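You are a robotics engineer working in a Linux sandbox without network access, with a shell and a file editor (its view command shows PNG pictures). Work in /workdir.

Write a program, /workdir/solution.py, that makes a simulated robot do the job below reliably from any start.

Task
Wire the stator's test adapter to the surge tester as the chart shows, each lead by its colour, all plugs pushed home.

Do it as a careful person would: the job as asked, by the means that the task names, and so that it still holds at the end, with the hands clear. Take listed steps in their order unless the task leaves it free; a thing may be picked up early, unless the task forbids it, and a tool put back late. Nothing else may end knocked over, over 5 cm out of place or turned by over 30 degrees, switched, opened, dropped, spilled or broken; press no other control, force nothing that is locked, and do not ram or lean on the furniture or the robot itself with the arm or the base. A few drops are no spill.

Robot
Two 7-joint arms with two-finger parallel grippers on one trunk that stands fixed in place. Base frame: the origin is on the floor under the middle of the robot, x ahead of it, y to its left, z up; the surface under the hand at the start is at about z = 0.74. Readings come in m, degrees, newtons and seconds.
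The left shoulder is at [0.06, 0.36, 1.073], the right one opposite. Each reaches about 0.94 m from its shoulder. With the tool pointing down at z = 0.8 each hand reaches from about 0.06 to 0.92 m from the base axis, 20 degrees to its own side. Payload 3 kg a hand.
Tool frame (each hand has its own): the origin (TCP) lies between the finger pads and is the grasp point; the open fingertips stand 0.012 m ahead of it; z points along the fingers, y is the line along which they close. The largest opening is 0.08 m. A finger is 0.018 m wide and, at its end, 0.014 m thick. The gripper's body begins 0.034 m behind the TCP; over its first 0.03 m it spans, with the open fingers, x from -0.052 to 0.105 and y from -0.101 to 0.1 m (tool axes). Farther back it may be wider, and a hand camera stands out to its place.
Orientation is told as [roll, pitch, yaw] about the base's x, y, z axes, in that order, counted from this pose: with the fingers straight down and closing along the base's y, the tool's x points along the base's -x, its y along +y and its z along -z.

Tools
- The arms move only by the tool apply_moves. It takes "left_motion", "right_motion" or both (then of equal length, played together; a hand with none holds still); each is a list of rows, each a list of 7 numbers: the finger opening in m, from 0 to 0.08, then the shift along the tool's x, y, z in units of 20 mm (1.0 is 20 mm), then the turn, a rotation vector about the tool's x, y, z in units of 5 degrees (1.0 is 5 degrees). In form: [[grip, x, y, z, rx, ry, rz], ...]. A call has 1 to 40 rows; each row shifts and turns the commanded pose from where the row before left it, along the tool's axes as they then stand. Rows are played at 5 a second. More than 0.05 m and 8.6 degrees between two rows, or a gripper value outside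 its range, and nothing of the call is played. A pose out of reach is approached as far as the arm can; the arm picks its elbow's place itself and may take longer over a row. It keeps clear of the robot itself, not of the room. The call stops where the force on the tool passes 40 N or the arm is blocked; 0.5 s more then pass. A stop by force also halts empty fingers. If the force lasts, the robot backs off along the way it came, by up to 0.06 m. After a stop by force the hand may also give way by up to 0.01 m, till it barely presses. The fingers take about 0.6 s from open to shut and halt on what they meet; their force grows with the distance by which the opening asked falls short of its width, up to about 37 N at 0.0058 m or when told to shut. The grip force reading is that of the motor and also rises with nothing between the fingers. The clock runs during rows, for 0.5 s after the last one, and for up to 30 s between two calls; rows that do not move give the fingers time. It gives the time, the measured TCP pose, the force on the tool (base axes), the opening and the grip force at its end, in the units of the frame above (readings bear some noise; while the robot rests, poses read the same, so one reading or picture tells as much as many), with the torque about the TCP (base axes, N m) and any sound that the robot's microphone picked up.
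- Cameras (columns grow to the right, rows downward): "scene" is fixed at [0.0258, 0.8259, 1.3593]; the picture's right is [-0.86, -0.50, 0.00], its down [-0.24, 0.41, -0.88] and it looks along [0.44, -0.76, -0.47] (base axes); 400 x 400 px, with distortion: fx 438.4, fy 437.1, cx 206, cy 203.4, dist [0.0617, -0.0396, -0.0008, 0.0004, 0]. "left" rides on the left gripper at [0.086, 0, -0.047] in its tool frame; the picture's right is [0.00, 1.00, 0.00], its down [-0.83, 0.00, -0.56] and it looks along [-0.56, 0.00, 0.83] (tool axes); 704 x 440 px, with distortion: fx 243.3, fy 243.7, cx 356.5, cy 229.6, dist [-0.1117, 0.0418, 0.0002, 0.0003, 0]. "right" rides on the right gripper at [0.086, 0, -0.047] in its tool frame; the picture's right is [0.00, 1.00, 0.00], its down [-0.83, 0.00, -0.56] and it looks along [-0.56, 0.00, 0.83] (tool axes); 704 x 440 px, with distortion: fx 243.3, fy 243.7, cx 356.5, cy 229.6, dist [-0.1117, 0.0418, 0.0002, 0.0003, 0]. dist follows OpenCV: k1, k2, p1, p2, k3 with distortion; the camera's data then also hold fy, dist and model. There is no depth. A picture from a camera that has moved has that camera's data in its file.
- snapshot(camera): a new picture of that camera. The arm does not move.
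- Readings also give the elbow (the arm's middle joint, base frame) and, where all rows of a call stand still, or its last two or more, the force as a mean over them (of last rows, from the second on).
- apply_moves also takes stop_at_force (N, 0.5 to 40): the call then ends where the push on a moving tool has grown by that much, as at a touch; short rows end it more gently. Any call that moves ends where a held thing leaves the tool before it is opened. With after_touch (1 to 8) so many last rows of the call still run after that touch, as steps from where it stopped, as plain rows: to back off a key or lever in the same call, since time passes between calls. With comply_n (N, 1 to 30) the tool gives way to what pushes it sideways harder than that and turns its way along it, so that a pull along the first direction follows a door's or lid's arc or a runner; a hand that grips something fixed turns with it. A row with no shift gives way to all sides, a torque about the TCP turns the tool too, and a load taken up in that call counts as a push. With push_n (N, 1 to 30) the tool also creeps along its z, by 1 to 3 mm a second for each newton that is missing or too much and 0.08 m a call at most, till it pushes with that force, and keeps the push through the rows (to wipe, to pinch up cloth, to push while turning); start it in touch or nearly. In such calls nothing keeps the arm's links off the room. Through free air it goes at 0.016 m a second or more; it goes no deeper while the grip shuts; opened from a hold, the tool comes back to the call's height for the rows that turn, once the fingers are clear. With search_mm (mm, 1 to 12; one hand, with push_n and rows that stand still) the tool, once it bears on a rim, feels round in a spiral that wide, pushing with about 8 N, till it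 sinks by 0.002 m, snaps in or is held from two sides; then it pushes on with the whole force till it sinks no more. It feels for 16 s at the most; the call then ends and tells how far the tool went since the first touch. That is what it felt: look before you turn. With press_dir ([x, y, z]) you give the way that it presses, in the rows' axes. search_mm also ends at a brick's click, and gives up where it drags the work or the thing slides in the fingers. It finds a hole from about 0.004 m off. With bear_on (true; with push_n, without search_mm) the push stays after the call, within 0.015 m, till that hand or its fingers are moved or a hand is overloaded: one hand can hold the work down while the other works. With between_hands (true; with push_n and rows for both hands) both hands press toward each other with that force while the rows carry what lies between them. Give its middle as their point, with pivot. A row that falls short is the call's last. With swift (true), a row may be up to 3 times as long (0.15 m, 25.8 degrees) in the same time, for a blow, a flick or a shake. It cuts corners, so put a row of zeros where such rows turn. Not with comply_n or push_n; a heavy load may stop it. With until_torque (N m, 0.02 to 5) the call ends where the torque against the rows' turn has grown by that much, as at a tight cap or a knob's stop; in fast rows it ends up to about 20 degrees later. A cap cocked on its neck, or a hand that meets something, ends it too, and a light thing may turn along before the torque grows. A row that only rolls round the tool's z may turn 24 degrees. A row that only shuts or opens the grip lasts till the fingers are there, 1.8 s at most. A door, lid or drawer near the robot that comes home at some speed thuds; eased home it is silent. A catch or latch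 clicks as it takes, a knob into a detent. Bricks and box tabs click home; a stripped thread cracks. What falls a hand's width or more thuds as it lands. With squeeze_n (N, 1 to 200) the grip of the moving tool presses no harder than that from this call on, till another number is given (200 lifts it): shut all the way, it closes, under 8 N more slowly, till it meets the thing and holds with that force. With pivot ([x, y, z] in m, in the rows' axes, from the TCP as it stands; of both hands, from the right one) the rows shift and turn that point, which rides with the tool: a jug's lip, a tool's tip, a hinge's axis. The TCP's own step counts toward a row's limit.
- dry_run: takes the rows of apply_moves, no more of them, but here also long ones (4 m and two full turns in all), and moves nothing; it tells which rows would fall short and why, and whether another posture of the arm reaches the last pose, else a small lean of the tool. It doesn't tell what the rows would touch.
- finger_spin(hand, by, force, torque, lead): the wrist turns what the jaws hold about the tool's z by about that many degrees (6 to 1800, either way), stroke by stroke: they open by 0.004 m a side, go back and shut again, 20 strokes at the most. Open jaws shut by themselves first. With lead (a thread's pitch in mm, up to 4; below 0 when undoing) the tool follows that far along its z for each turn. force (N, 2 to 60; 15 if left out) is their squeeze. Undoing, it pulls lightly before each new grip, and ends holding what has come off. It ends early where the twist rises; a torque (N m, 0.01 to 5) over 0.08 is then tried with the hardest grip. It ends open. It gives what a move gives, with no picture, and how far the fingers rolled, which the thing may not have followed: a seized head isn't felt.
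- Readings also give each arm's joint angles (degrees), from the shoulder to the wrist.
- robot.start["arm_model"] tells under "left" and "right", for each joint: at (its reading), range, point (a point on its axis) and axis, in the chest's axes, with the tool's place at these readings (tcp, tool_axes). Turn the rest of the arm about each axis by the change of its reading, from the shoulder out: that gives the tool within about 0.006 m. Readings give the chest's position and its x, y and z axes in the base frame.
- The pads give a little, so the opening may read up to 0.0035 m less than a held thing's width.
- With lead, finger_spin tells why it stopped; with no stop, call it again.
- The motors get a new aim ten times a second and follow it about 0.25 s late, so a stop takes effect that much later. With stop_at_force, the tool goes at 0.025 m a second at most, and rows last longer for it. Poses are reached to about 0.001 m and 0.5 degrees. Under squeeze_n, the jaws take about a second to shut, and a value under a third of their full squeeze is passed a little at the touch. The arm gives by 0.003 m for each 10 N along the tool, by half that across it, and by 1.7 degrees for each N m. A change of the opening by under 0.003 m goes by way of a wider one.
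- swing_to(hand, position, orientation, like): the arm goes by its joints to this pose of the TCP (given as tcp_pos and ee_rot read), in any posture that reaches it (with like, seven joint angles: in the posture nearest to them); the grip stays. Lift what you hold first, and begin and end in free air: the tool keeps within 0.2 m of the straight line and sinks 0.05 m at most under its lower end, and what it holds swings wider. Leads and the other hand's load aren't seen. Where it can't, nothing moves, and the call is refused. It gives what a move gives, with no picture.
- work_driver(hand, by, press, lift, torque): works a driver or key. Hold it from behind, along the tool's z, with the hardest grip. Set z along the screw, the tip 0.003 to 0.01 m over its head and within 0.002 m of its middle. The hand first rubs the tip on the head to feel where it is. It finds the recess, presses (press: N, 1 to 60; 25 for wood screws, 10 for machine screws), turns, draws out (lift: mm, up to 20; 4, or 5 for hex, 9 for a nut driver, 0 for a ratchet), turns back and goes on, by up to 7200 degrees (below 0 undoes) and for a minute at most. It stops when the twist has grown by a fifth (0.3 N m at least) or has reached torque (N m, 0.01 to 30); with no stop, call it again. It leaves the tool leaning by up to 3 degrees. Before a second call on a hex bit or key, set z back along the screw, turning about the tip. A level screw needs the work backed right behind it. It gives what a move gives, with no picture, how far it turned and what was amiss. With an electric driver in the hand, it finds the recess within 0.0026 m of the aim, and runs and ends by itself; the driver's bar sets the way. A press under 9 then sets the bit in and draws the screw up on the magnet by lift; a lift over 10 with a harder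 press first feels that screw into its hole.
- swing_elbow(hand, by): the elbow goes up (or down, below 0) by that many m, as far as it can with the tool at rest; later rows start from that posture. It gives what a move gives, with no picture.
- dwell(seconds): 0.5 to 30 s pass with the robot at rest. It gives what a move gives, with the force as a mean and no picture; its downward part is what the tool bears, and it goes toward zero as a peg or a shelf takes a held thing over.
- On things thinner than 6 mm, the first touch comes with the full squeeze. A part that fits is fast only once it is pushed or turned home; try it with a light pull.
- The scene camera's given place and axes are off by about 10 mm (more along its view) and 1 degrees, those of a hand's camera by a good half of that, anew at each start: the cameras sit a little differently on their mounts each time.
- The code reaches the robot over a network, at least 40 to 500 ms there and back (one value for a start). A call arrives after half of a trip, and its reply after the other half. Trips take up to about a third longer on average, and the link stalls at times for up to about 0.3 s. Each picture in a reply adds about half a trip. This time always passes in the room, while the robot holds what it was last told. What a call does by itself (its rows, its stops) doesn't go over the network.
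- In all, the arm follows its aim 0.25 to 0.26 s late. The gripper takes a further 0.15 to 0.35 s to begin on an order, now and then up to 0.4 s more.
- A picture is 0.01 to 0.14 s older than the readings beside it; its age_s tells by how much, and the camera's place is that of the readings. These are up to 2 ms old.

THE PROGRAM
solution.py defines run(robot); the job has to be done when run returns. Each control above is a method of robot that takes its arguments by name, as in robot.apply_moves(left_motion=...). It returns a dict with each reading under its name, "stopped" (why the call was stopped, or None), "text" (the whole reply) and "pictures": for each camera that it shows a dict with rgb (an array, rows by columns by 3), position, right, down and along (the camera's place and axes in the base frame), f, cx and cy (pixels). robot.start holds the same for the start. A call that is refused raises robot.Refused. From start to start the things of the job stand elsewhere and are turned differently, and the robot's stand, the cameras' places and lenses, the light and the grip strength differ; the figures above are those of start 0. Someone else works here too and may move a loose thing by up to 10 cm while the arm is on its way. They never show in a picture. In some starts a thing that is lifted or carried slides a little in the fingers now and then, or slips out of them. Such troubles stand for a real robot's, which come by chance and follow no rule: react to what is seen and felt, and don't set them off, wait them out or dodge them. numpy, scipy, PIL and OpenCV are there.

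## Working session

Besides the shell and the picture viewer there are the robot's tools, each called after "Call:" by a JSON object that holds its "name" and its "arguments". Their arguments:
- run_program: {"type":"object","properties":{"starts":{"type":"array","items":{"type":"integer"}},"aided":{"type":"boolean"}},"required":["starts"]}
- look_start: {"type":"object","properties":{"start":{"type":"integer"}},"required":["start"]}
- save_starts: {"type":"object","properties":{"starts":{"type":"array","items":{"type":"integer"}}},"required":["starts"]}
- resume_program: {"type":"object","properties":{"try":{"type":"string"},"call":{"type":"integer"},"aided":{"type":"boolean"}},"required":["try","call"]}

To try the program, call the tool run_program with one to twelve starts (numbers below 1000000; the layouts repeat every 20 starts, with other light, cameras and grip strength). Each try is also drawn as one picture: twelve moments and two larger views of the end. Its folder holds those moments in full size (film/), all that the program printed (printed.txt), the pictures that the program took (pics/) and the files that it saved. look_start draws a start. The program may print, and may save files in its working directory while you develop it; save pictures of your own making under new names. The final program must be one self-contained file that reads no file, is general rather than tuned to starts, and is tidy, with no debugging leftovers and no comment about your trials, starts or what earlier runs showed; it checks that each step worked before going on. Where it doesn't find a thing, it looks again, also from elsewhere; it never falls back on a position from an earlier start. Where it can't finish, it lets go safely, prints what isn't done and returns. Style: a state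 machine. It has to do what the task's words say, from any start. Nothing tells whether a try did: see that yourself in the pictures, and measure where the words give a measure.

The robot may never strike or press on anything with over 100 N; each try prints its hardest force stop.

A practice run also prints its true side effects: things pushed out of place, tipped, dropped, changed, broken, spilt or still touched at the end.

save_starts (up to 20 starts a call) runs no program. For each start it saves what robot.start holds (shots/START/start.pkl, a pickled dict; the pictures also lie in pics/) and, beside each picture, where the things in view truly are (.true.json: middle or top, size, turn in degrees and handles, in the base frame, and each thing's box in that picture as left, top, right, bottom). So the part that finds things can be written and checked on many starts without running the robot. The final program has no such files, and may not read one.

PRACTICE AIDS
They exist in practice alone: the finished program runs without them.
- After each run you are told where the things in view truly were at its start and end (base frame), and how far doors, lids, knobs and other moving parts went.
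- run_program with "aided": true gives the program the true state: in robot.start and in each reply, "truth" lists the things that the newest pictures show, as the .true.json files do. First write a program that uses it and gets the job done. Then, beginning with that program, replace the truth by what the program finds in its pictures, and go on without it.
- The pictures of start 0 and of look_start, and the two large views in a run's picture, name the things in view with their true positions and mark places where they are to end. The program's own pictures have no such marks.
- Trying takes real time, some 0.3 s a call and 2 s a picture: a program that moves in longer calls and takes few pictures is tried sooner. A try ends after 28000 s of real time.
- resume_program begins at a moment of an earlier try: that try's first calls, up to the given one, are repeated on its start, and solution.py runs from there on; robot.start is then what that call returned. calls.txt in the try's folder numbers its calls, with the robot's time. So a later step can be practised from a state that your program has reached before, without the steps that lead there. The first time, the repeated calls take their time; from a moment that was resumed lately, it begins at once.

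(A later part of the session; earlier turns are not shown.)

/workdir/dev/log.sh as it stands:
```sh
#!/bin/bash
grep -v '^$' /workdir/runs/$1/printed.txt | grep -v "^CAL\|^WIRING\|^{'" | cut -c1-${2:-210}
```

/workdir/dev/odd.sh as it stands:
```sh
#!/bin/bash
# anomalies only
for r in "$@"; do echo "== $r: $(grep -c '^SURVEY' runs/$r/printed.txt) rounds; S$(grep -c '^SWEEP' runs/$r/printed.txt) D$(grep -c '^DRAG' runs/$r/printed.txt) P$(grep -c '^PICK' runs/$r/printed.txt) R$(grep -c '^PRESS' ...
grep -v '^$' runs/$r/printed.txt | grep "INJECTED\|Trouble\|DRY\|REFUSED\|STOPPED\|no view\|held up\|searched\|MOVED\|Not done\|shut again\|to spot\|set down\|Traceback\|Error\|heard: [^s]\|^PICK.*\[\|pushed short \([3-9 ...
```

Call:
{"name": "run_program", "arguments": {"starts": [108,209,310,411,512,613,714,815,916,1017,1118,1219]}}

```text
start 108: the program ran to its end; ended at 615 s after 325 calls; force stops 0; side effects: none; picture: runs/024_start108/film.png
truly, at the start (base frame, m): red test lead middle [0.576, -0.063, 0.743]; red plug middle [0.581, 0.239, 0.746], turned -168.0 degrees; red plug middle [0.566, -0.365, 0.746], turned -125.0 degrees; yellow test lead middle [0.447, -0.04, 0.743]; yellow plug middle [0.449, 0.263, 0.746], turned -162.0 degrees; yellow plug middle [0.439, -0.341, 0.746], turned -116.0 degrees; blue test lead middle [0.491, -0.213, 0.743]; blue plug middle [0.494, 0.089, 0.746], turned -40.0 degrees; blue plug middle [0.483, -0.515, 0.746], turned -144.0 degrees; green test lead middle [0.354, -0.166, 0.742]; green plug middle [0.352, 0.191, 0.746], turned -129.0 degrees; green plug middle [0.351, -0.523, 0.746], turned -156.0 degrees; wiring chart middle [0.796, 0.34, 0.873], turned -72.0 degrees
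truly, at the end (base frame, m): red test lead middle [0.489, -0.12, 0.761]; red plug middle [0.622, 0.06, 0.79], turned -67.0 degrees; red plug middle [0.622, -0.225, 0.79], turned -134.0 degrees; yellow test lead middle [0.477, -0.14, 0.761]; yellow plug middle [0.622, 0.015, 0.79], turned 19.0 degrees; yellow plug middle [0.622, -0.27, 0.79], turned -174.0 degrees; blue test lead middle [0.478, -0.172, 0.758]; blue plug middle [0.622, -0.03, 0.79], turned 72.0 degrees; blue plug middle [0.622, -0.315, 0.79], turned -177.0 degrees; green test lead middle [0.485, -0.151, 0.761]; green plug middle [0.622, 0.105, 0.79], turned 26.0 degrees; green plug middle [0.622, -0.405, 0.79], turned 92.0 degrees

start 209: the program ran to its end; ended at 561 s after 295 calls; force stops 0; side effects: none; picture: runs/024_start209/film.png
truly, at the start (base frame, m): red test lead middle [0.491, -0.12, 0.743]; red plug middle [0.495, 0.182, 0.746], turned -168.0 degrees; red plug middle [0.482, -0.422, 0.746], turned -124.0 degrees; yellow test lead middle [0.43, -0.045, 0.743]; yellow plug middle [0.42, 0.256, 0.746], turned -160.0 degrees; yellow plug middle [0.434, -0.347, 0.746], turned -114.0 degrees; blue test lead middle [0.35, -0.06, 0.743]; blue plug middle [0.348, 0.242, 0.746], turned -47.0 degrees; blue plug middle [0.337, -0.361, 0.746], turned -115.0 degrees; green test lead middle [0.341, -0.158, 0.742]; green plug middle [0.283, 0.192, 0.746], turned -52.0 degrees; green plug middle [0.388, -0.506, 0.746], turned -104.0 degrees; wiring chart middle [0.638, 0.415, 0.873], turned -76.0 degrees
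truly, at the end (base frame, m): red test lead middle [0.428, -0.048, 0.759]; red plug middle [0.572, 0.11, 0.79], turned -47.0 degrees; red plug middle [0.572, -0.175, 0.79], turned 152.0 degrees; yellow test lead middle [0.425, -0.071, 0.76]; yellow plug middle [0.572, 0.065, 0.79], turned 36.0 degrees; yellow plug middle [0.572, -0.22, 0.79], turned -130.0 degrees; blue test lead middle [0.43, -0.099, 0.763]; blue plug middle [0.572, 0.02, 0.79], turned 0.0 degrees; blue plug middle [0.572, -0.265, 0.79], turned -113.0 degrees; green test lead middle [0.437, -0.103, 0.763]; green plug middle [0.572, 0.155, 0.79], turned 15.0 degrees; green plug middle [0.572, -0.355, 0.79], turned -71.0 degrees

start 310: the program ran to its end; ended at 712 s after 408 calls; force stops 0; side effects: none; picture: runs/024_start310/film.png
truly, at the start (base frame, m): red test lead middle [0.642, -0.148, 0.743]; red plug middle [0.673, 0.149, 0.746], turned 178.0 degrees; red plug middle [0.611, -0.446, 0.746], turned -86.0 degrees; yellow test lead middle [0.606, -0.005, 0.743]; yellow plug middle [0.571, 0.291, 0.746], turned -66.0 degrees; yellow plug middle [0.631, -0.3, 0.747], turned -91.0 degrees; blue test lead middle [0.505, -0.198, 0.743]; blue plug middle [0.433, 0.096, 0.746], turned -49.0 degrees; blue plug middle [0.547, -0.498, 0.746], turned 111.0 degrees; green test lead middle [0.483, -0.137, 0.742]; green plug middle [0.465, 0.218, 0.746], turned -111.0 degrees; green plug middle [0.502, -0.491, 0.746], turned 171.0 degrees
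truly, at the end (base frame, m): red test lead middle [0.528, -0.052, 0.761]; red plug middle [0.672, 0.11, 0.79], turned 55.0 degrees; red plug middle [0.672, -0.175, 0.79], turned 94.0 degrees; yellow test lead middle [0.526, -0.067, 0.76]; yellow plug middle [0.672, 0.065, 0.79], turned 44.0 degrees; yellow plug middle [0.672, -0.22, 0.79], turned 140.0 degrees; blue test lead middle [0.529, -0.104, 0.763]; blue plug middle [0.672, 0.02, 0.79], turned -50.0 degrees; blue plug middle [0.672, -0.265, 0.79], turned 158.0 degrees; green test lead middle [0.539, -0.105, 0.757]; green plug middle [0.672, 0.155, 0.79], turned -5.0 degrees; green plug middle [0.672, -0.355, 0.79], turned -13.0 degrees

start 411: the program ran to its end; ended at 1106 s after 648 calls; force stops 0; side effects: none; picture: runs/024_start411/film.png
truly, at the start (base frame, m): red test lead middle [0.52, -0.114, 0.743]; red plug middle [0.56, 0.184, 0.746], turned -97.0 degrees; red plug middle [0.459, -0.407, 0.746], turned -130.0 degrees; yellow test lead middle [0.479, -0.05, 0.743]; yellow plug middle [0.389, 0.235, 0.746], turned 0.0 degrees; yellow plug middle [0.518, -0.339, 0.746], turned -16.0 degrees; blue test lead middle [0.367, -0.107, 0.743]; blue plug middle [0.318, 0.19, 0.746], turned 138.0 degrees; blue plug middle [0.419, -0.405, 0.746], turned -91.0 degrees; green test lead middle [0.435, -0.064, 0.743]; green plug middle [0.443, 0.292, 0.746], turned 176.0 degrees; green plug middle [0.382, -0.417, 0.746], turned 175.0 degrees
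truly, at the end (base frame, m): red test lead middle [0.439, -0.068, 0.759]; red plug middle [0.572, 0.11, 0.79], turned -58.0 degrees; red plug middle [0.572, -0.175, 0.79], turned -138.0 degrees; yellow test lead middle [0.425, -0.072, 0.76]; yellow plug middle [0.572, 0.065, 0.79], turned -8.0 degrees; yellow plug middle [0.572, -0.22, 0.79], turned -114.0 degrees; blue test lead middle [0.428, -0.118, 0.761]; blue plug middle [0.572, 0.02, 0.79], turned -13.0 degrees; blue plug middle [0.572, -0.265, 0.79], turned -35.0 degrees; green test lead middle [0.44, -0.097, 0.759]; green plug middle [0.572, 0.155, 0.79], turned 23.0 degrees; green plug middle [0.572, -0.355, 0.79], turned -122.0 degrees

start 512: the program ran to its end; ended at 597 s after 333 calls; force stops 0; side effects: none; picture: runs/024_start512/film.png
truly, at the start (base frame, m): red test lead middle [0.525, -0.127, 0.743]; red plug middle [0.57, 0.172, 0.746], turned -176.0 degrees; red plug middle [0.474, -0.425, 0.746], turned -132.0 degrees; yellow test lead middle [0.426, -0.004, 0.743]; yellow plug middle [0.415, 0.301, 0.746], turned 128.0 degrees; yellow plug middle [0.425, -0.303, 0.746], turned 72.0 degrees; blue test lead middle [0.392, -0.147, 0.743]; blue plug middle [0.43, 0.153, 0.746], turned -55.0 degrees; blue plug middle [0.348, -0.446, 0.746], turned -151.0 degrees; green test lead middle [0.318, -0.084, 0.742]; green plug middle [0.346, 0.272, 0.746], turned -134.0 degrees; green plug middle [0.285, -0.439, 0.746], turned -160.0 degrees
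truly, at the end (base frame, m): red test lead middle [0.426, -0.044, 0.759]; red plug middle [0.572, 0.11, 0.79], turned -80.0 degrees; red plug middle [0.572, -0.175, 0.79], turned -106.0 degrees; yellow test lead middle [0.425, -0.064, 0.759]; yellow plug middle [0.572, 0.065, 0.79], turned -71.0 degrees; yellow plug middle [0.572, -0.22, 0.79], turned 176.0 degrees; blue test lead middle [0.426, -0.127, 0.76]; blue plug middle [0.572, 0.02, 0.79], turned -9.0 degrees; blue plug middle [0.572, -0.265, 0.79], turned -168.0 degrees; green test lead middle [0.436, -0.1, 0.763]; green plug middle [0.572, 0.155, 0.79], turned -34.0 degrees; green plug middle [0.572, -0.355, 0.79], turned 47.0 degrees

start 613: the program ran to its end; ended at 555 s after 288 calls; force stops 0; side effects: none; picture: runs/024_start613/film.png
truly, at the start (base frame, m): red test lead middle [0.502, -0.169, 0.743]; red plug middle [0.511, 0.133, 0.746], turned -169.0 degrees; red plug middle [0.487, -0.47, 0.746], turned -125.0 degrees; yellow test lead middle [0.441, 0.004, 0.743]; yellow plug middle [0.428, 0.306, 0.746], turned -159.0 degrees; yellow plug middle [0.449, -0.298, 0.746], turned -113.0 degrees; blue test lead middle [0.355, -0.083, 0.743]; blue plug middle [0.386, 0.217, 0.747], turned -105.0 degrees; blue plug middle [0.344, -0.385, 0.746], turned -76.0 degrees; green test lead middle [0.387, -0.056, 0.742]; green plug middle [0.348, 0.298, 0.746], turned -93.0 degrees; green plug middle [0.418, -0.411, 0.746], turned -98.0 degrees; wiring chart middle [0.639, 0.411, 0.873], turned -75.0 degrees
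truly, at the end (base frame, m): red test lead middle [0.429, -0.047, 0.757]; red plug middle [0.572, 0.11, 0.79], turned 87.0 degrees; red plug middle [0.572, -0.175, 0.79], turned -125.0 degrees; yellow test lead middle [0.434, -0.054, 0.759]; yellow plug middle [0.572, 0.065, 0.79], turned -14.0 degrees; yellow plug middle [0.572, -0.22, 0.79], turned 139.0 degrees; blue test lead middle [0.425, -0.122, 0.762]; blue plug middle [0.572, 0.02, 0.79], turned -82.0 degrees; blue plug middle [0.572, -0.265, 0.79], turned -118.0 degrees; green test lead middle [0.437, -0.091, 0.761]; green plug middle [0.572, 0.155, 0.789], turned 5.0 degrees; green plug middle [0.572, -0.355, 0.79], turned -165.0 degrees

start 714: the program ran to its end; ended at 597 s after 323 calls; force stops 0; side effects: none; picture: runs/024_start714/film.png
truly, at the start (base frame, m): red test lead middle [0.579, -0.131, 0.743]; red plug middle [0.626, 0.168, 0.746], turned -176.0 degrees; red plug middle [0.527, -0.428, 0.746], turned -133.0 degrees; yellow test lead middle [0.496, 0.009, 0.743]; yellow plug middle [0.495, 0.311, 0.746], turned -162.0 degrees; yellow plug middle [0.491, -0.293, 0.746], turned -115.0 degrees; blue test lead middle [0.449, -0.095, 0.743]; blue plug middle [0.442, 0.207, 0.746], turned -38.0 degrees; blue plug middle [0.451, -0.397, 0.746], turned -142.0 degrees; green test lead middle [0.379, -0.115, 0.742]; green plug middle [0.392, 0.242, 0.746], turned -132.0 degrees; green plug middle [0.36, -0.471, 0.746], turned -158.0 degrees; wiring chart middle [0.724, 0.414, 0.873], turned -82.0 degrees
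truly, at the end (base frame, m): red test lead middle [0.478, -0.051, 0.759]; red plug middle [0.622, 0.11, 0.79], turned 21.0 degrees; red plug middle [0.622, -0.175, 0.79], turned 109.0 degrees; yellow test lead middle [0.478, -0.071, 0.758]; yellow plug middle [0.622, 0.065, 0.79], turned -54.0 degrees; yellow plug middle [0.622, -0.22, 0.79], turned -172.0 degrees; blue test lead middle [0.476, -0.129, 0.76]; blue plug middle [0.622, 0.02, 0.79], turned -92.0 degrees; blue plug middle [0.622, -0.265, 0.79], turned -127.0 degrees; green test lead middle [0.486, -0.095, 0.763]; green plug middle [0.622, 0.155, 0.79], turned 28.0 degrees; green plug middle [0.622, -0.355, 0.79], turned 104.0 degrees

start 815: the program ran to its end; ended at 653 s after 341 calls; force stops 0; side effects: none; picture: runs/024_start815/film.png
truly, at the start (base frame, m): red test lead middle [0.502, -0.004, 0.743]; red plug middle [0.54, 0.296, 0.746], turned -174.0 degrees; red plug middle [0.459, -0.302, 0.746], turned -131.0 degrees; yellow test lead middle [0.551, -0.221, 0.743]; yellow plug middle [0.551, 0.081, 0.746], turned -162.0 degrees; yellow plug middle [0.545, -0.523, 0.746], turned -115.0 degrees; blue test lead middle [0.436, -0.122, 0.743]; blue plug middle [0.448, 0.179, 0.746], turned -42.0 degrees; blue plug middle [0.419, -0.424, 0.746], turned -146.0 degrees; green test lead middle [0.398, -0.082, 0.742]; green plug middle [0.421, 0.274, 0.746], turned -133.0 degrees; green plug middle [0.369, -0.438, 0.746], turned -160.0 degrees; wiring chart middle [0.777, 0.408, 0.873], turned -78.0 degrees
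truly, at the end (base frame, m): red test lead middle [0.427, -0.045, 0.76]; red plug middle [0.572, 0.11, 0.79], turned -60.0 degrees; red plug middle [0.572, -0.175, 0.79], turned -167.0 degrees; yellow test lead middle [0.464, -0.122, 0.757]; yellow plug middle [0.572, 0.065, 0.79], turned 90.0 degrees; yellow plug middle [0.572, -0.22, 0.79], turned 140.0 degrees; blue test lead middle [0.436, -0.092, 0.761]; blue plug middle [0.572, 0.02, 0.79], turned -93.0 degrees; blue plug middle [0.572, -0.265, 0.79], turned 173.0 degrees; green test lead middle [0.435, -0.095, 0.761]; green plug middle [0.572, 0.155, 0.79], turned -32.0 degrees; green plug middle [0.572, -0.355, 0.79], turned -159.0 degrees

start 916: the program ran to its end; ended at 599 s after 306 calls; force stops 0; side effects: none; picture: runs/024_start916/film.png
truly, at the start (base frame, m): red test lead middle [0.54, -0.064, 0.743]; red plug middle [0.572, 0.237, 0.746], turned -173.0 degrees; red plug middle [0.504, -0.363, 0.746], turned -130.0 degrees; yellow test lead middle [0.443, 0.058, 0.743]; yellow plug middle [0.447, 0.36, 0.746], turned -162.0 degrees; yellow plug middle [0.433, -0.244, 0.746], turned -116.0 degrees; blue test lead middle [0.385, -0.076, 0.743]; blue plug middle [0.341, 0.223, 0.746], turned -31.0 degrees; blue plug middle [0.423, -0.376, 0.746], turned -135.0 degrees; green test lead middle [0.289, 0.123, 0.742]; green plug middle [0.274, 0.48, 0.746], turned -127.0 degrees; green plug middle [0.298, -0.234, 0.746], turned -154.0 degrees; wiring chart middle [0.646, 0.498, 0.873], turned -74.0 degrees
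truly, at the end (base frame, m): red test lead middle [0.428, 0.053, 0.76]; red plug middle [0.572, 0.21, 0.79], turned 72.0 degrees; red plug middle [0.572, -0.075, 0.79], turned 100.0 degrees; yellow test lead middle [0.427, 0.023, 0.761]; yellow plug middle [0.572, 0.165, 0.79], turned -58.0 degrees; yellow plug middle [0.572, -0.12, 0.79], turned -134.0 degrees; blue test lead middle [0.429, -0.003, 0.759]; blue plug middle [0.572, 0.12, 0.79], turned 22.0 degrees; blue plug middle [0.572, -0.165, 0.79], turned 177.0 degrees; green test lead middle [0.435, -0.001, 0.761]; green plug middle [0.572, 0.255, 0.789], turned 27.0 degrees; green plug middle [0.572, -0.255, 0.79], turned -110.0 degrees; wiring chart middle [0.646, 0.498, 0.873], turned -74.0 degrees

start 1017: the program ran to its end; ended at 612 s after 296 calls; force stops 0; side effects: none; picture: runs/024_start1017/film.png
truly, at the start (base frame, m): red test lead middle [0.653, -0.19, 0.743]; red plug middle [0.669, 0.112, 0.746], turned -170.0 degrees; red plug middle [0.631, -0.491, 0.746], turned -127.0 degrees; yellow test lead middle [0.602, -0.267, 0.743]; yellow plug middle [0.62, 0.035, 0.746], turned -165.0 degrees; yellow plug middle [0.579, -0.568, 0.746], turned -119.0 degrees; blue test lead middle [0.478, -0.191, 0.743]; blue plug middle [0.467, 0.098, 0.746], turned -67.0 degrees; blue plug middle [0.483, -0.476, 0.746], turned -37.0 degrees; green test lead middle [0.475, -0.245, 0.744]; green plug middle [0.42, 0.103, 0.746], turned -94.0 degrees; green plug middle [0.533, -0.593, 0.746], turned -170.0 degrees
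truly, at the end (base frame, m): red test lead middle [0.545, -0.174, 0.759]; red plug middle [0.672, 0.01, 0.79], turned 74.0 degrees; red plug middle [0.672, -0.275, 0.79], turned -100.0 degrees; yellow test lead middle [0.528, -0.188, 0.757]; yellow plug middle [0.672, -0.035, 0.79], turned 71.0 degrees; yellow plug middle [0.672, -0.32, 0.79], turned -159.0 degrees; blue test lead middle [0.53, -0.2, 0.76]; blue plug middle [0.672, -0.08, 0.79], turned -69.0 degrees; blue plug middle [0.672, -0.365, 0.79], turned 160.0 degrees; green test lead middle [0.55, -0.214, 0.764]; green plug middle [0.672, 0.055, 0.79], turned -115.0 degrees; green plug middle [0.672, -0.455, 0.79], turned 74.0 degrees

start 1118: the program ran to its end; ended at 724 s after 398 calls; force stops 0; side effects: none; picture: runs/024_start1118/film.png
truly, at the start (base frame, m): red test lead middle [0.566, -0.117, 0.743]; red plug middle [0.563, 0.185, 0.746], turned 159.0 degrees; red plug middle [0.562, -0.419, 0.746], turned -173.0 degrees; yellow test lead middle [0.494, -0.12, 0.745]; yellow plug middle [0.428, 0.171, 0.747], turned -68.0 degrees; yellow plug middle [0.527, -0.42, 0.746], turned -18.0 degrees; blue test lead middle [0.459, 0.014, 0.743]; blue plug middle [0.488, 0.311, 0.746], turned -170.0 degrees; blue plug middle [0.425, -0.284, 0.746], turned -154.0 degrees; green test lead middle [0.487, 0.028, 0.742]; green plug middle [0.416, 0.376, 0.746], turned -82.0 degrees; green plug middle [0.548, -0.321, 0.746], turned -111.0 degrees; wiring chart middle [0.703, 0.462, 0.873], turned -74.0 degrees
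truly, at the end (base frame, m): red test lead middle [0.488, -0.013, 0.759]; red plug middle [0.622, 0.16, 0.79], turned -50.0 degrees; red plug middle [0.622, -0.125, 0.79], turned 25.0 degrees; yellow test lead middle [0.476, -0.039, 0.761]; yellow plug middle [0.622, 0.115, 0.79], turned -60.0 degrees; yellow plug middle [0.622, -0.17, 0.79], turned 151.0 degrees; blue test lead middle [0.476, -0.061, 0.762]; blue plug middle [0.622, 0.07, 0.79], turned -45.0 degrees; blue plug middle [0.622, -0.215, 0.79], turned 108.0 degrees; green test lead middle [0.486, -0.049, 0.759]; green plug middle [0.622, 0.205, 0.79], turned -90.0 degrees; green plug middle [0.622, -0.305, 0.79], turned 137.0 degrees

start 1219: the program ran to its end; ended at 717 s after 365 calls; force stops 0; side effects: none; picture: runs/024_start1219/film.png
truly, at the start (base frame, m): red test lead middle [0.559, -0.169, 0.743]; red plug middle [0.536, 0.131, 0.746], turned 131.0 degrees; red plug middle [0.58, -0.471, 0.746], turned 62.0 degrees; yellow test lead middle [0.497, -0.061, 0.743]; yellow plug middle [0.452, 0.238, 0.746], turned -153.0 degrees; yellow plug middle [0.536, -0.36, 0.746], turned -107.0 degrees; blue test lead middle [0.34, -0.165, 0.744]; blue plug middle [0.361, 0.134, 0.746], turned -10.0 degrees; blue plug middle [0.339, -0.463, 0.746], turned 164.0 degrees; green test lead middle [0.359, -0.088, 0.742]; green plug middle [0.416, 0.264, 0.746], turned 78.0 degrees; green plug middle [0.303, -0.438, 0.746], turned -146.0 degrees; wiring chart middle [0.747, 0.394, 0.873], turned -83.0 degrees
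truly, at the end (base frame, m): red test lead middle [0.424, -0.047, 0.761]; red plug middle [0.572, 0.11, 0.79], turned -23.0 degrees; red plug middle [0.572, -0.175, 0.79], turned 121.0 degrees; yellow test lead middle [0.425, -0.069, 0.761]; yellow plug middle [0.572, 0.065, 0.79], turned 71.0 degrees; yellow plug middle [0.572, -0.22, 0.79], turned 118.0 degrees; blue test lead middle [0.425, -0.118, 0.762]; blue plug middle [0.572, 0.02, 0.79], turned 65.0 degrees; blue plug middle [0.572, -0.265, 0.79], turned 114.0 degrees; green test lead middle [0.438, -0.1, 0.758]; green plug middle [0.572, 0.155, 0.79], turned 84.0 degrees; green plug middle [0.572, -0.355, 0.79], turned -57.0 degrees
```

```bash
cd /workdir; W=130 dev/odd.sh $(cd runs; ls -d 024_*) | grep -v "DRY\|REFUSED\|no view\|searched\|pushed short\|set down"; grep -c "All four" runs/024_*/printed.txt | grep -v ":1"; dev/log.sh 024_start411 200 | grep "^SURVEY\|^SWEEP\|^DRAG\|^PICK\|^PRESS\|held\|Trouble" | sed 's/ 0\.0[0-9])/)/g; s/0\.\([0-9][0-9][0-9]\)/\1/g; s/stopped in row/row/' | head -70
```

```text
== 024_start1017: 11 rounds; S3 D0 P8 R0 via0
    held up r 122.4 [0.551, 0.0322, 0.7556] [-0.1, -17.4, -0.1] F [-1.0, 0.9, 0.2] gap 0.0 row 17: FORCE 
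== 024_start108: 12 rounds; S3 D0 P8 R1 via1
== 024_start1118: 16 rounds; S5 D2 P9 R0 via1
Trouble in release: the plug did not stay in its socket
== 024_start1219: 14 rounds; S3 D1 P9 R1 via3
PICK right green adapter 14 [ 0.3595 -0.4173  0.756 ]
== 024_start209: 10 rounds; S2 D0 P8 R0 via2
== 024_start310: 17 rounds; S7 D1 P8 R1 via2
    held up r 94.7 [0.5489, -0.0534, 0.7557] [0.1, -16.6, 0.0] F [0.4, 0.0, -0.6] gap 0.0 row 29: FORCE 
    held up r 197.3 [0.5356, -0.3794, 0.7542] [-0.1, -15.2, -0.2] F [-0.1, -0.9, 0.3] gap 0.0 row 16: FORCE 
== 024_start411: 31 rounds; S3 D1 P27 R0 via15
PICK left blue adapter 14 [ 0.3455 -0.2448  0.7555]
Trouble in grasp: something lies under the fingers
PICK right red adapter 0 [ 0.45   -0.3274  0.7537]
Trouble in grasp: something lies under the fingers
PICK left blue adapter 14 [ 0.3455 -0.2448  0.7555]
Trouble in grasp: something lies under the fingers
PICK right red adapter 0 [ 0.45   -0.3274  0.7537]
Trouble in grasp: something lies under the fingers
PICK right blue adapter 14 [ 0.3455 -0.2448  0.7555]
Trouble in grasp: something lies under the fingers
PICK right red adapter 14 [ 0.45   -0.3274  0.7555]
Trouble in grasp: something lies under the fingers
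PICK right green adapter 0 [ 0.3596 -0.3872  0.7537]
Trouble in grasp: something lies under the fingers
PICK right blue adapter 14 [ 0.3455 -0.2448  0.7555]
Trouble in grasp: something lies under the fingers
PICK right red adapter 14 [ 0.45   -0.3274  0.7555]
Trouble in grasp: something lies under the fingers
PICK right green adapter 0 [ 0.3596 -0.3872  0.7537]
Trouble in grasp: something lies under the fingers
PICK left blue adapter 28 [ 0.3455 -0.2448  0.7565]
Trouble in grasp: something lies under the fingers
PICK right red adapter 28 [ 0.45   -0.3274  0.7565]
Trouble in grasp: something lies under the fingers
PICK right green adapter 14 [ 0.3596 -0.3872  0.7555]
Trouble in grasp: something lies under the fingers
PICK left blue adapter 28 [ 0.3455 -0.2448  0.7565]
Trouble in grasp: something lies under the fingers
PICK right red adapter 28 [ 0.45   -0.3274  0.7565]
Trouble in grasp: something lies under the fingers
PICK right green adapter 14 [ 0.3596 -0.3872  0.7555]
Trouble in grasp: something lies under the fingers
PICK right blue adapter 28 [ 0.3455 -0.2448  0.7565]
Trouble in grasp: something lies under the fingers
PICK left red adapter 28 [ 0.45   -0.3274  0.7565]
Trouble in grasp: something lies under the fingers
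PICK left green adapter 14 [ 0.3596 -0.3872  0.7555]
== 024_start512: 12 rounds; S3 D0 P9 R0 via3
PICK right green adapter 14 [ 0.3589 -0.4162  0.7554]
== 024_start613: 10 rounds; S2 D0 P8 R0 via2
== 024_start714: 12 rounds; S3 D1 P8 R0 via2
== 024_start815: 13 rounds; S4 D1 P8 R0 via3
== 024_start916: 11 rounds; S3 D0 P8 R0 via2
    held up r 133.6 [0.4357, 0.1561, 0.7577] [0.2, -15.1, 0.0] F [0.5, -0.8, 2.0] gap 0.0001 row 16: FORCE 
SURVEY 1 76.8 g(443 305 89) r(563 197 80) y(517 -351 -96) g(382 -429 -92) b(422 -418 -78) y(386 247 108) r(456 -419 -106) b(317 203 1
SWEEP right red tester [559  118  7566] [4353 1181 7556]
SURVEY 2 111.2 y(518 -351 -96) g(446 307 78) y(385 256 96) g(382 -429 -92) b(422 -418 -78) r(456 -418 -106) b(317 203 100) r(433 200 
SWEEP left yellow adapter [ 533  -2723  7566] [ 4348 -2722  7556]
SURVEY 3 137.4 r(455 -422 -65) g(382 -429 -92) g(446 307 78) b(422 -418 -78) y(385 256 96) y(432 -354 -91) b(317 203 100) r(433 200 9
PICK right yellow tester 28 
SURVEY 4 191.5 r(455 -422 -65) g(382 -429 -92) g(446 307 77) y(435 -356 -92) b(423 -418 -78) r(433 200 98) b(317 203 100)
PICK right blue tester 28 
SURVEY 5 243.4 r(455 -422 -65) g(446 307 77) g(382 -429 -94) y(435 -357 -92) r(433 200 98) b(421 -412 -82)
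PICK right yellow adapter 20 
SURVEY 6 291.8 r(453 -424 -69) g(446 307 77) g(382 -428 -94) b(421 -412 -78) r(433 201 98)
PICK right red tester 28 
SURVEY 7 342.4 g(446 307 75) r(446 -409 -86) g(382 -429 -93) b(421 -412 -78)
PICK right green tester 28 
SURVEY 8 393.1 r(446 -409 -86) g(383 -426 -92) b(421 -412 -78)
PICK left blue adapter 14 [ 3455 -2448  7555]
Trouble in grasp: something lies under the fingers
SURVEY 9 414.3 r(446 -409 -86) g(383 -426 -91) b(421 -412 -78)
PICK right red adapter 0 [ 0.45   -3274  7537]
Trouble in grasp: something lies under the fingers
SURVEY 10 440.7 r(446 -409 -87) g(383 -426 -92) b(421 -411 -78)
PICK left blue adapter 14 [ 3455 -2448  7555]
Trouble in grasp: something lies under the fingers
SURVEY 11 461.9 r(446 -410 -87) g(383 -426 -92) b(421 -412 -78)
PICK right red adapter 0 [ 0.45   -3274  7537]
Trouble in grasp: something lies under the fingers
SURVEY 12 488.2 g(383 -427 -92) r(446 -410 -87) b(421 -412 -78)
PICK right blue adapter 14 [ 3455 -2448  7555]
Trouble in grasp: something lies under the fingers
SURVEY 13 516.7 r(446 -410 -87) g(383 -426 -92) b(421 -412 -78)
PICK right red adapter 14 [ 0.45   -3274  7555]
Trouble in grasp: something lies under the fingers
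SURVEY 14 542.2 r(446 -409 -86) g(383 -426 -92) b(421 -411 -78)
PICK right green adapter 0 [ 3596 -3872  7537]
Trouble in grasp: something lies under the fingers
SURVEY 15 570.6 r(446 -409 -87) g(383 -426 -92) b(421 -412 -78)
PICK right blue adapter 14 [ 3455 -2448  7555]
Trouble in grasp: something lies under the fingers
SURVEY 16 599.9 g(382 -426 -92) r(446 -410 -87) b(421 -412 -78)
PICK right red adapter 14 [ 0.45   -3274  7555]
Trouble in grasp: something lies under the fingers
SURVEY 17 625.5 r(446 -410 -87) g(383 -426 -92) b(421 -412 -77)
PICK right green adapter 0 [ 3596 -3872  7537]
Trouble in grasp: something lies under the fingers
SURVEY 18 654.2 r(446 -410 -87) g(383 -427 -92) b(421 -412 -77)
PICK left blue adapter 28 [ 3455 -2448  7565]
Trouble in grasp: something lies under the fingers
SURVEY 19 675.3 r(446 -410 -86) g(383 -426 -92) b(421 -412 -77)
PICK right red adapter 28 [ 0.45   -3274  7565]
Trouble in grasp: something lies under the fingers
SURVEY 20 704.9 r(446 -410 -86) g(383 -426 -92) b(421 -412 -77)
PICK right green adapter 14 [ 3596 -3872  7555]
Trouble in grasp: something lies under the fingers
SURVEY 21 730.8 r(446 -410 -86) g(383 -426 -92) b(421 -411 -77)
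PICK left blue adapter 28 [ 3455 -2448  7565]
Trouble in grasp: something lies under the fingers
SURVEY 22 751.5 g(383 -427 -92) r(447 -411 -86) b(421 -412 -77)
PICK right red adapter 28 [ 0.45   -3274  7565]
Trouble in grasp: something lies under the fingers
SURVEY 23 780.1 r(447 -410 -86) g(382 -426 -92) b(421 -411 -77)
PICK right green adapter 14 [ 3596 -3872  7555]
Trouble in grasp: something lies under the fingers
SURVEY 24 806.1 r(447 -411 -86) g(383 -426 -92) b(422 -411 -77)
PICK right blue adapter 28 [ 3455 -2448  7565]
Trouble in grasp: something lies under the fingers
SURVEY 25 835.2 r(447 -411 -86) g(383 -426 -91) b(421 -411 -77)
PICK left red adapter 28 [ 0.45   -3274  7565]
Trouble in grasp: something lies under the fingers
SURVEY 26 855.8 g(383 -427 -92) r(447 -411 -86) b(422 -412 -77)
PICK left green adapter 14 [ 3596 -3872  7555]
```

```bash
cd /workdir && ls && wc -l src/*.py && cat build.sh && cat src/e_plan.py
```

```text
bak
build.sh
data
dev
m_left0.png
m_left1.png
m_right0.png
m_right1.png
m_scene.png
pics
runs
shots
solution.py
src
start0
v.png
  197 src/a_head.py
  248 src/b_view.py
  148 src/c_plug.py
  233 src/d_arm.py
  126 src/e_plan.py
  571 src/f_job.py
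    4 src/z_dbg.py
 1527 total
#!/bin/bash
cd /workdir
if [ "$1" = final ]; then cat src/[a-f]_*.py | grep -v '#D$' > solution.py; else cat src/[a-f]_*.py src/z_dbg.py > solution.py; fi
python3 -c "import ast;ast.parse(open('solution.py').read())"
# ---------------------------------------------------------------- planning

GRIP_BACK = 0.028           # from the root of the pin back to the TCP
TIP_LIFT = 0.0015           # of the fingertips over the bench
CARRY_HEIGHT = 0.105        # of the TCP over the bench
STAND_OFF = 0.024           # of the plug's body from the panel before it goes in
SPOT_HOVER = 0.025          # of a plug over the place where it is then lowered by touch
PICK_OPENING = 0.023
FINGER_ZONE = (-0.039, -0.013, 0.027)                   # back, front and half width, from the root of the pin
TILTS = {"tester": (28,), "adapter": (20, 10, 28)}      # the hand fits before the tall tester only well tilted
SWEEP_CLEAR = 0.15          # from the panels, where a swept lead is left
DRAG = 0.032                # how far a plug is drawn aside

End = namedtuple("End", "colour kind")                  # one end of a lead and the instrument it goes to
Pick = namedtuple("Pick", "arm end tilt plug spot")     # no plug if it sticks in its socket, no spot if it goes there
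Stroke = namedtuple("Stroke", "arm end way")            # a sweep or a drag with the shut fingertips


def tip_drop(tilt):
    """How far the lowest edge of the fingertips is under the TCP."""
    return 0.012 * np.cos(np.radians(tilt)) + 0.009 * np.sin(np.radians(tilt))


def holding(root, yaw, tilt):
    """Hand pose that holds a level plug with the root of its pin at this place."""
    return aimed(root - GRIP_BACK * heading(yaw) + UP * (tip_drop(tilt) + TIP_LIFT - PLUG_HALF), yaw, tilt)


def has_room(plug, tilt, scene):
    return scene.room([holding(plug.p, plug.yaw, tilt)]) > 0.007


def raised(pose, scene):
    return Pose(at_height(pose.p, scene.bench + CARRY_HEIGHT), pose.R)


def withdrawn(pose):
    """The pose reached by drawing the hand back along its fingers."""
    return shifted(pose, -0.07 * pose.R[:, 2])


def carry_way(start, goal, scene):
    """Poses that lift a plug, turn it clear of the instruments and lower it at the goal; None if there is no room."""
    lifted, over = raised(start, scene), raised(goal, scene)
    inward = scene.panels["tester"].inward
    middle = (lifted.p + over.p) / 2
    for back in (0, 0.025, 0.05, 0.08, 0.12):
        way = [lifted, Pose(middle - back * inward, goal.R), over, goal]
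        if scene.room(between(way[:3], 0.015, 6)) > min(0.015, scene.room([lifted, over]) - 0.003):
            return way
    return None


def blockers(plug, plugs):
    """The other plugs that lie where the fingers have to go down beside this one."""
    return [other for other in plugs
            if other is not plug and count_within(footprint(other), plug.p, plug.yaw, *FINGER_ZONE)]


def other_cables(plug, cables):
    return np.vstack([cells for colour, cells in cables.items() if colour != plug.colour])


def crowding(plug, cables):
    """How much of other leads lies on the plug or where the fingers have to go."""
    others = other_cables(plug, cables)
    return (count_within(others, plug.p, plug.yaw, *FINGER_ZONE)
            + 2 * count_within(others, plug.p, plug.yaw, -0.045, PLUG_PIN, 0.007))


def sweep_ways(plug, cables, scene):
    """Ways for the shut fingers to hook a lead near its plug and draw it away from the instruments, best first."""
    panel, others = scene.panels["tester"], other_cables(plug, cables)
    own = cables[plug.colour]
    reach = np.linalg.norm((own - plug.p)[:, :2], axis=1)

    def low(point, tilt):
        return aimed(at_height(point, scene.bench + tip_drop(tilt) + TIP_LIFT), panel.yaw, tilt)

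    for distance in (0.08, 0.065, *np.arange(0.095, 0.45, 0.015)):
        near = own[abs(reach - distance) < 0.014]
        if len(near) < 10:
            continue
        hook = near[np.argmin(np.linalg.norm(near - np.median(near, axis=0), axis=1))]
        piece = own[np.linalg.norm(own - hook, axis=1) < 0.014]
        if np.ptp(piece @ panel.right) < 0.019:         # the lead runs along the sweep here
            continue
        hook = piece.mean(axis=0) + panel.inward * np.percentile((piece - piece.mean(axis=0)) @ panel.inward, 85)
        starts = (low(hook + behind * panel.inward, tilt)
                  for behind, tilt in ((0.009, 30), (0.006, 30), (0.005, 34), (0.003, 34), (0.015, 30), (0.022, 30)))
        for start in starts:
            if (count_within(others, start.p, panel.yaw, -0.004, 0.006, 0.016) == 0
                    and scene.room([start, raised(start, scene)]) > 0.003):
                length = max(SWEEP_CLEAR - (panel.centre - start.p) @ panel.inward, 0.06)
                stop = low(start.p - length * panel.inward, 15)
                yield [raised(start, scene), start, stop, raised(stop, scene)]
                break


def drag_ways(plug, plugs, scene):
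    """Ways for the shut fingertips to bear on a plug's far edge and draw it aside, with the plug as it will lie."""
    middle, tilt = plug.p - PLUG_BODY / 2 * heading(plug.yaw), 28
    for yaw in (plug.yaw + 90, plug.yaw - 90):
        start = aimed(middle + 0.006 * heading(yaw) + UP * (PLUG_HALF + tip_drop(tilt)), yaw, tilt)
        stop = shifted(start, -DRAG * heading(yaw))
        way = [raised(start, scene), start, stop, raised(stop, scene)]
        barred = any(count_within(footprint(other), middle, yaw, -DRAG - 0.004, 0, 0.026)
                     for other in plugs if other is not plug)
        if not barred and scene.room(way) > 0.004:
            yield way, plug._replace(p=plug.p - DRAG * heading(yaw))


def easiest(arms, way, scene):
    """The arm that best follows a way and its ease, 0 if none can.

    Reaching across counts against an arm, and no arm tries the same thing more than twice.
    """
    def ease(arm):
        if sum(are_alike(way[1], pose) for pose in arm.tried) >= 2:
            return 0
        across = max(-arm.side * pose.p[1] for pose in way)
        return arm.chain.rate(way, scene)[1].max(initial=0) / (1 + 3 * max(across - 0.1, 0))

    return max(((arm, ease(arm)) for arm in arms), key=lambda pair: pair[1])
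```

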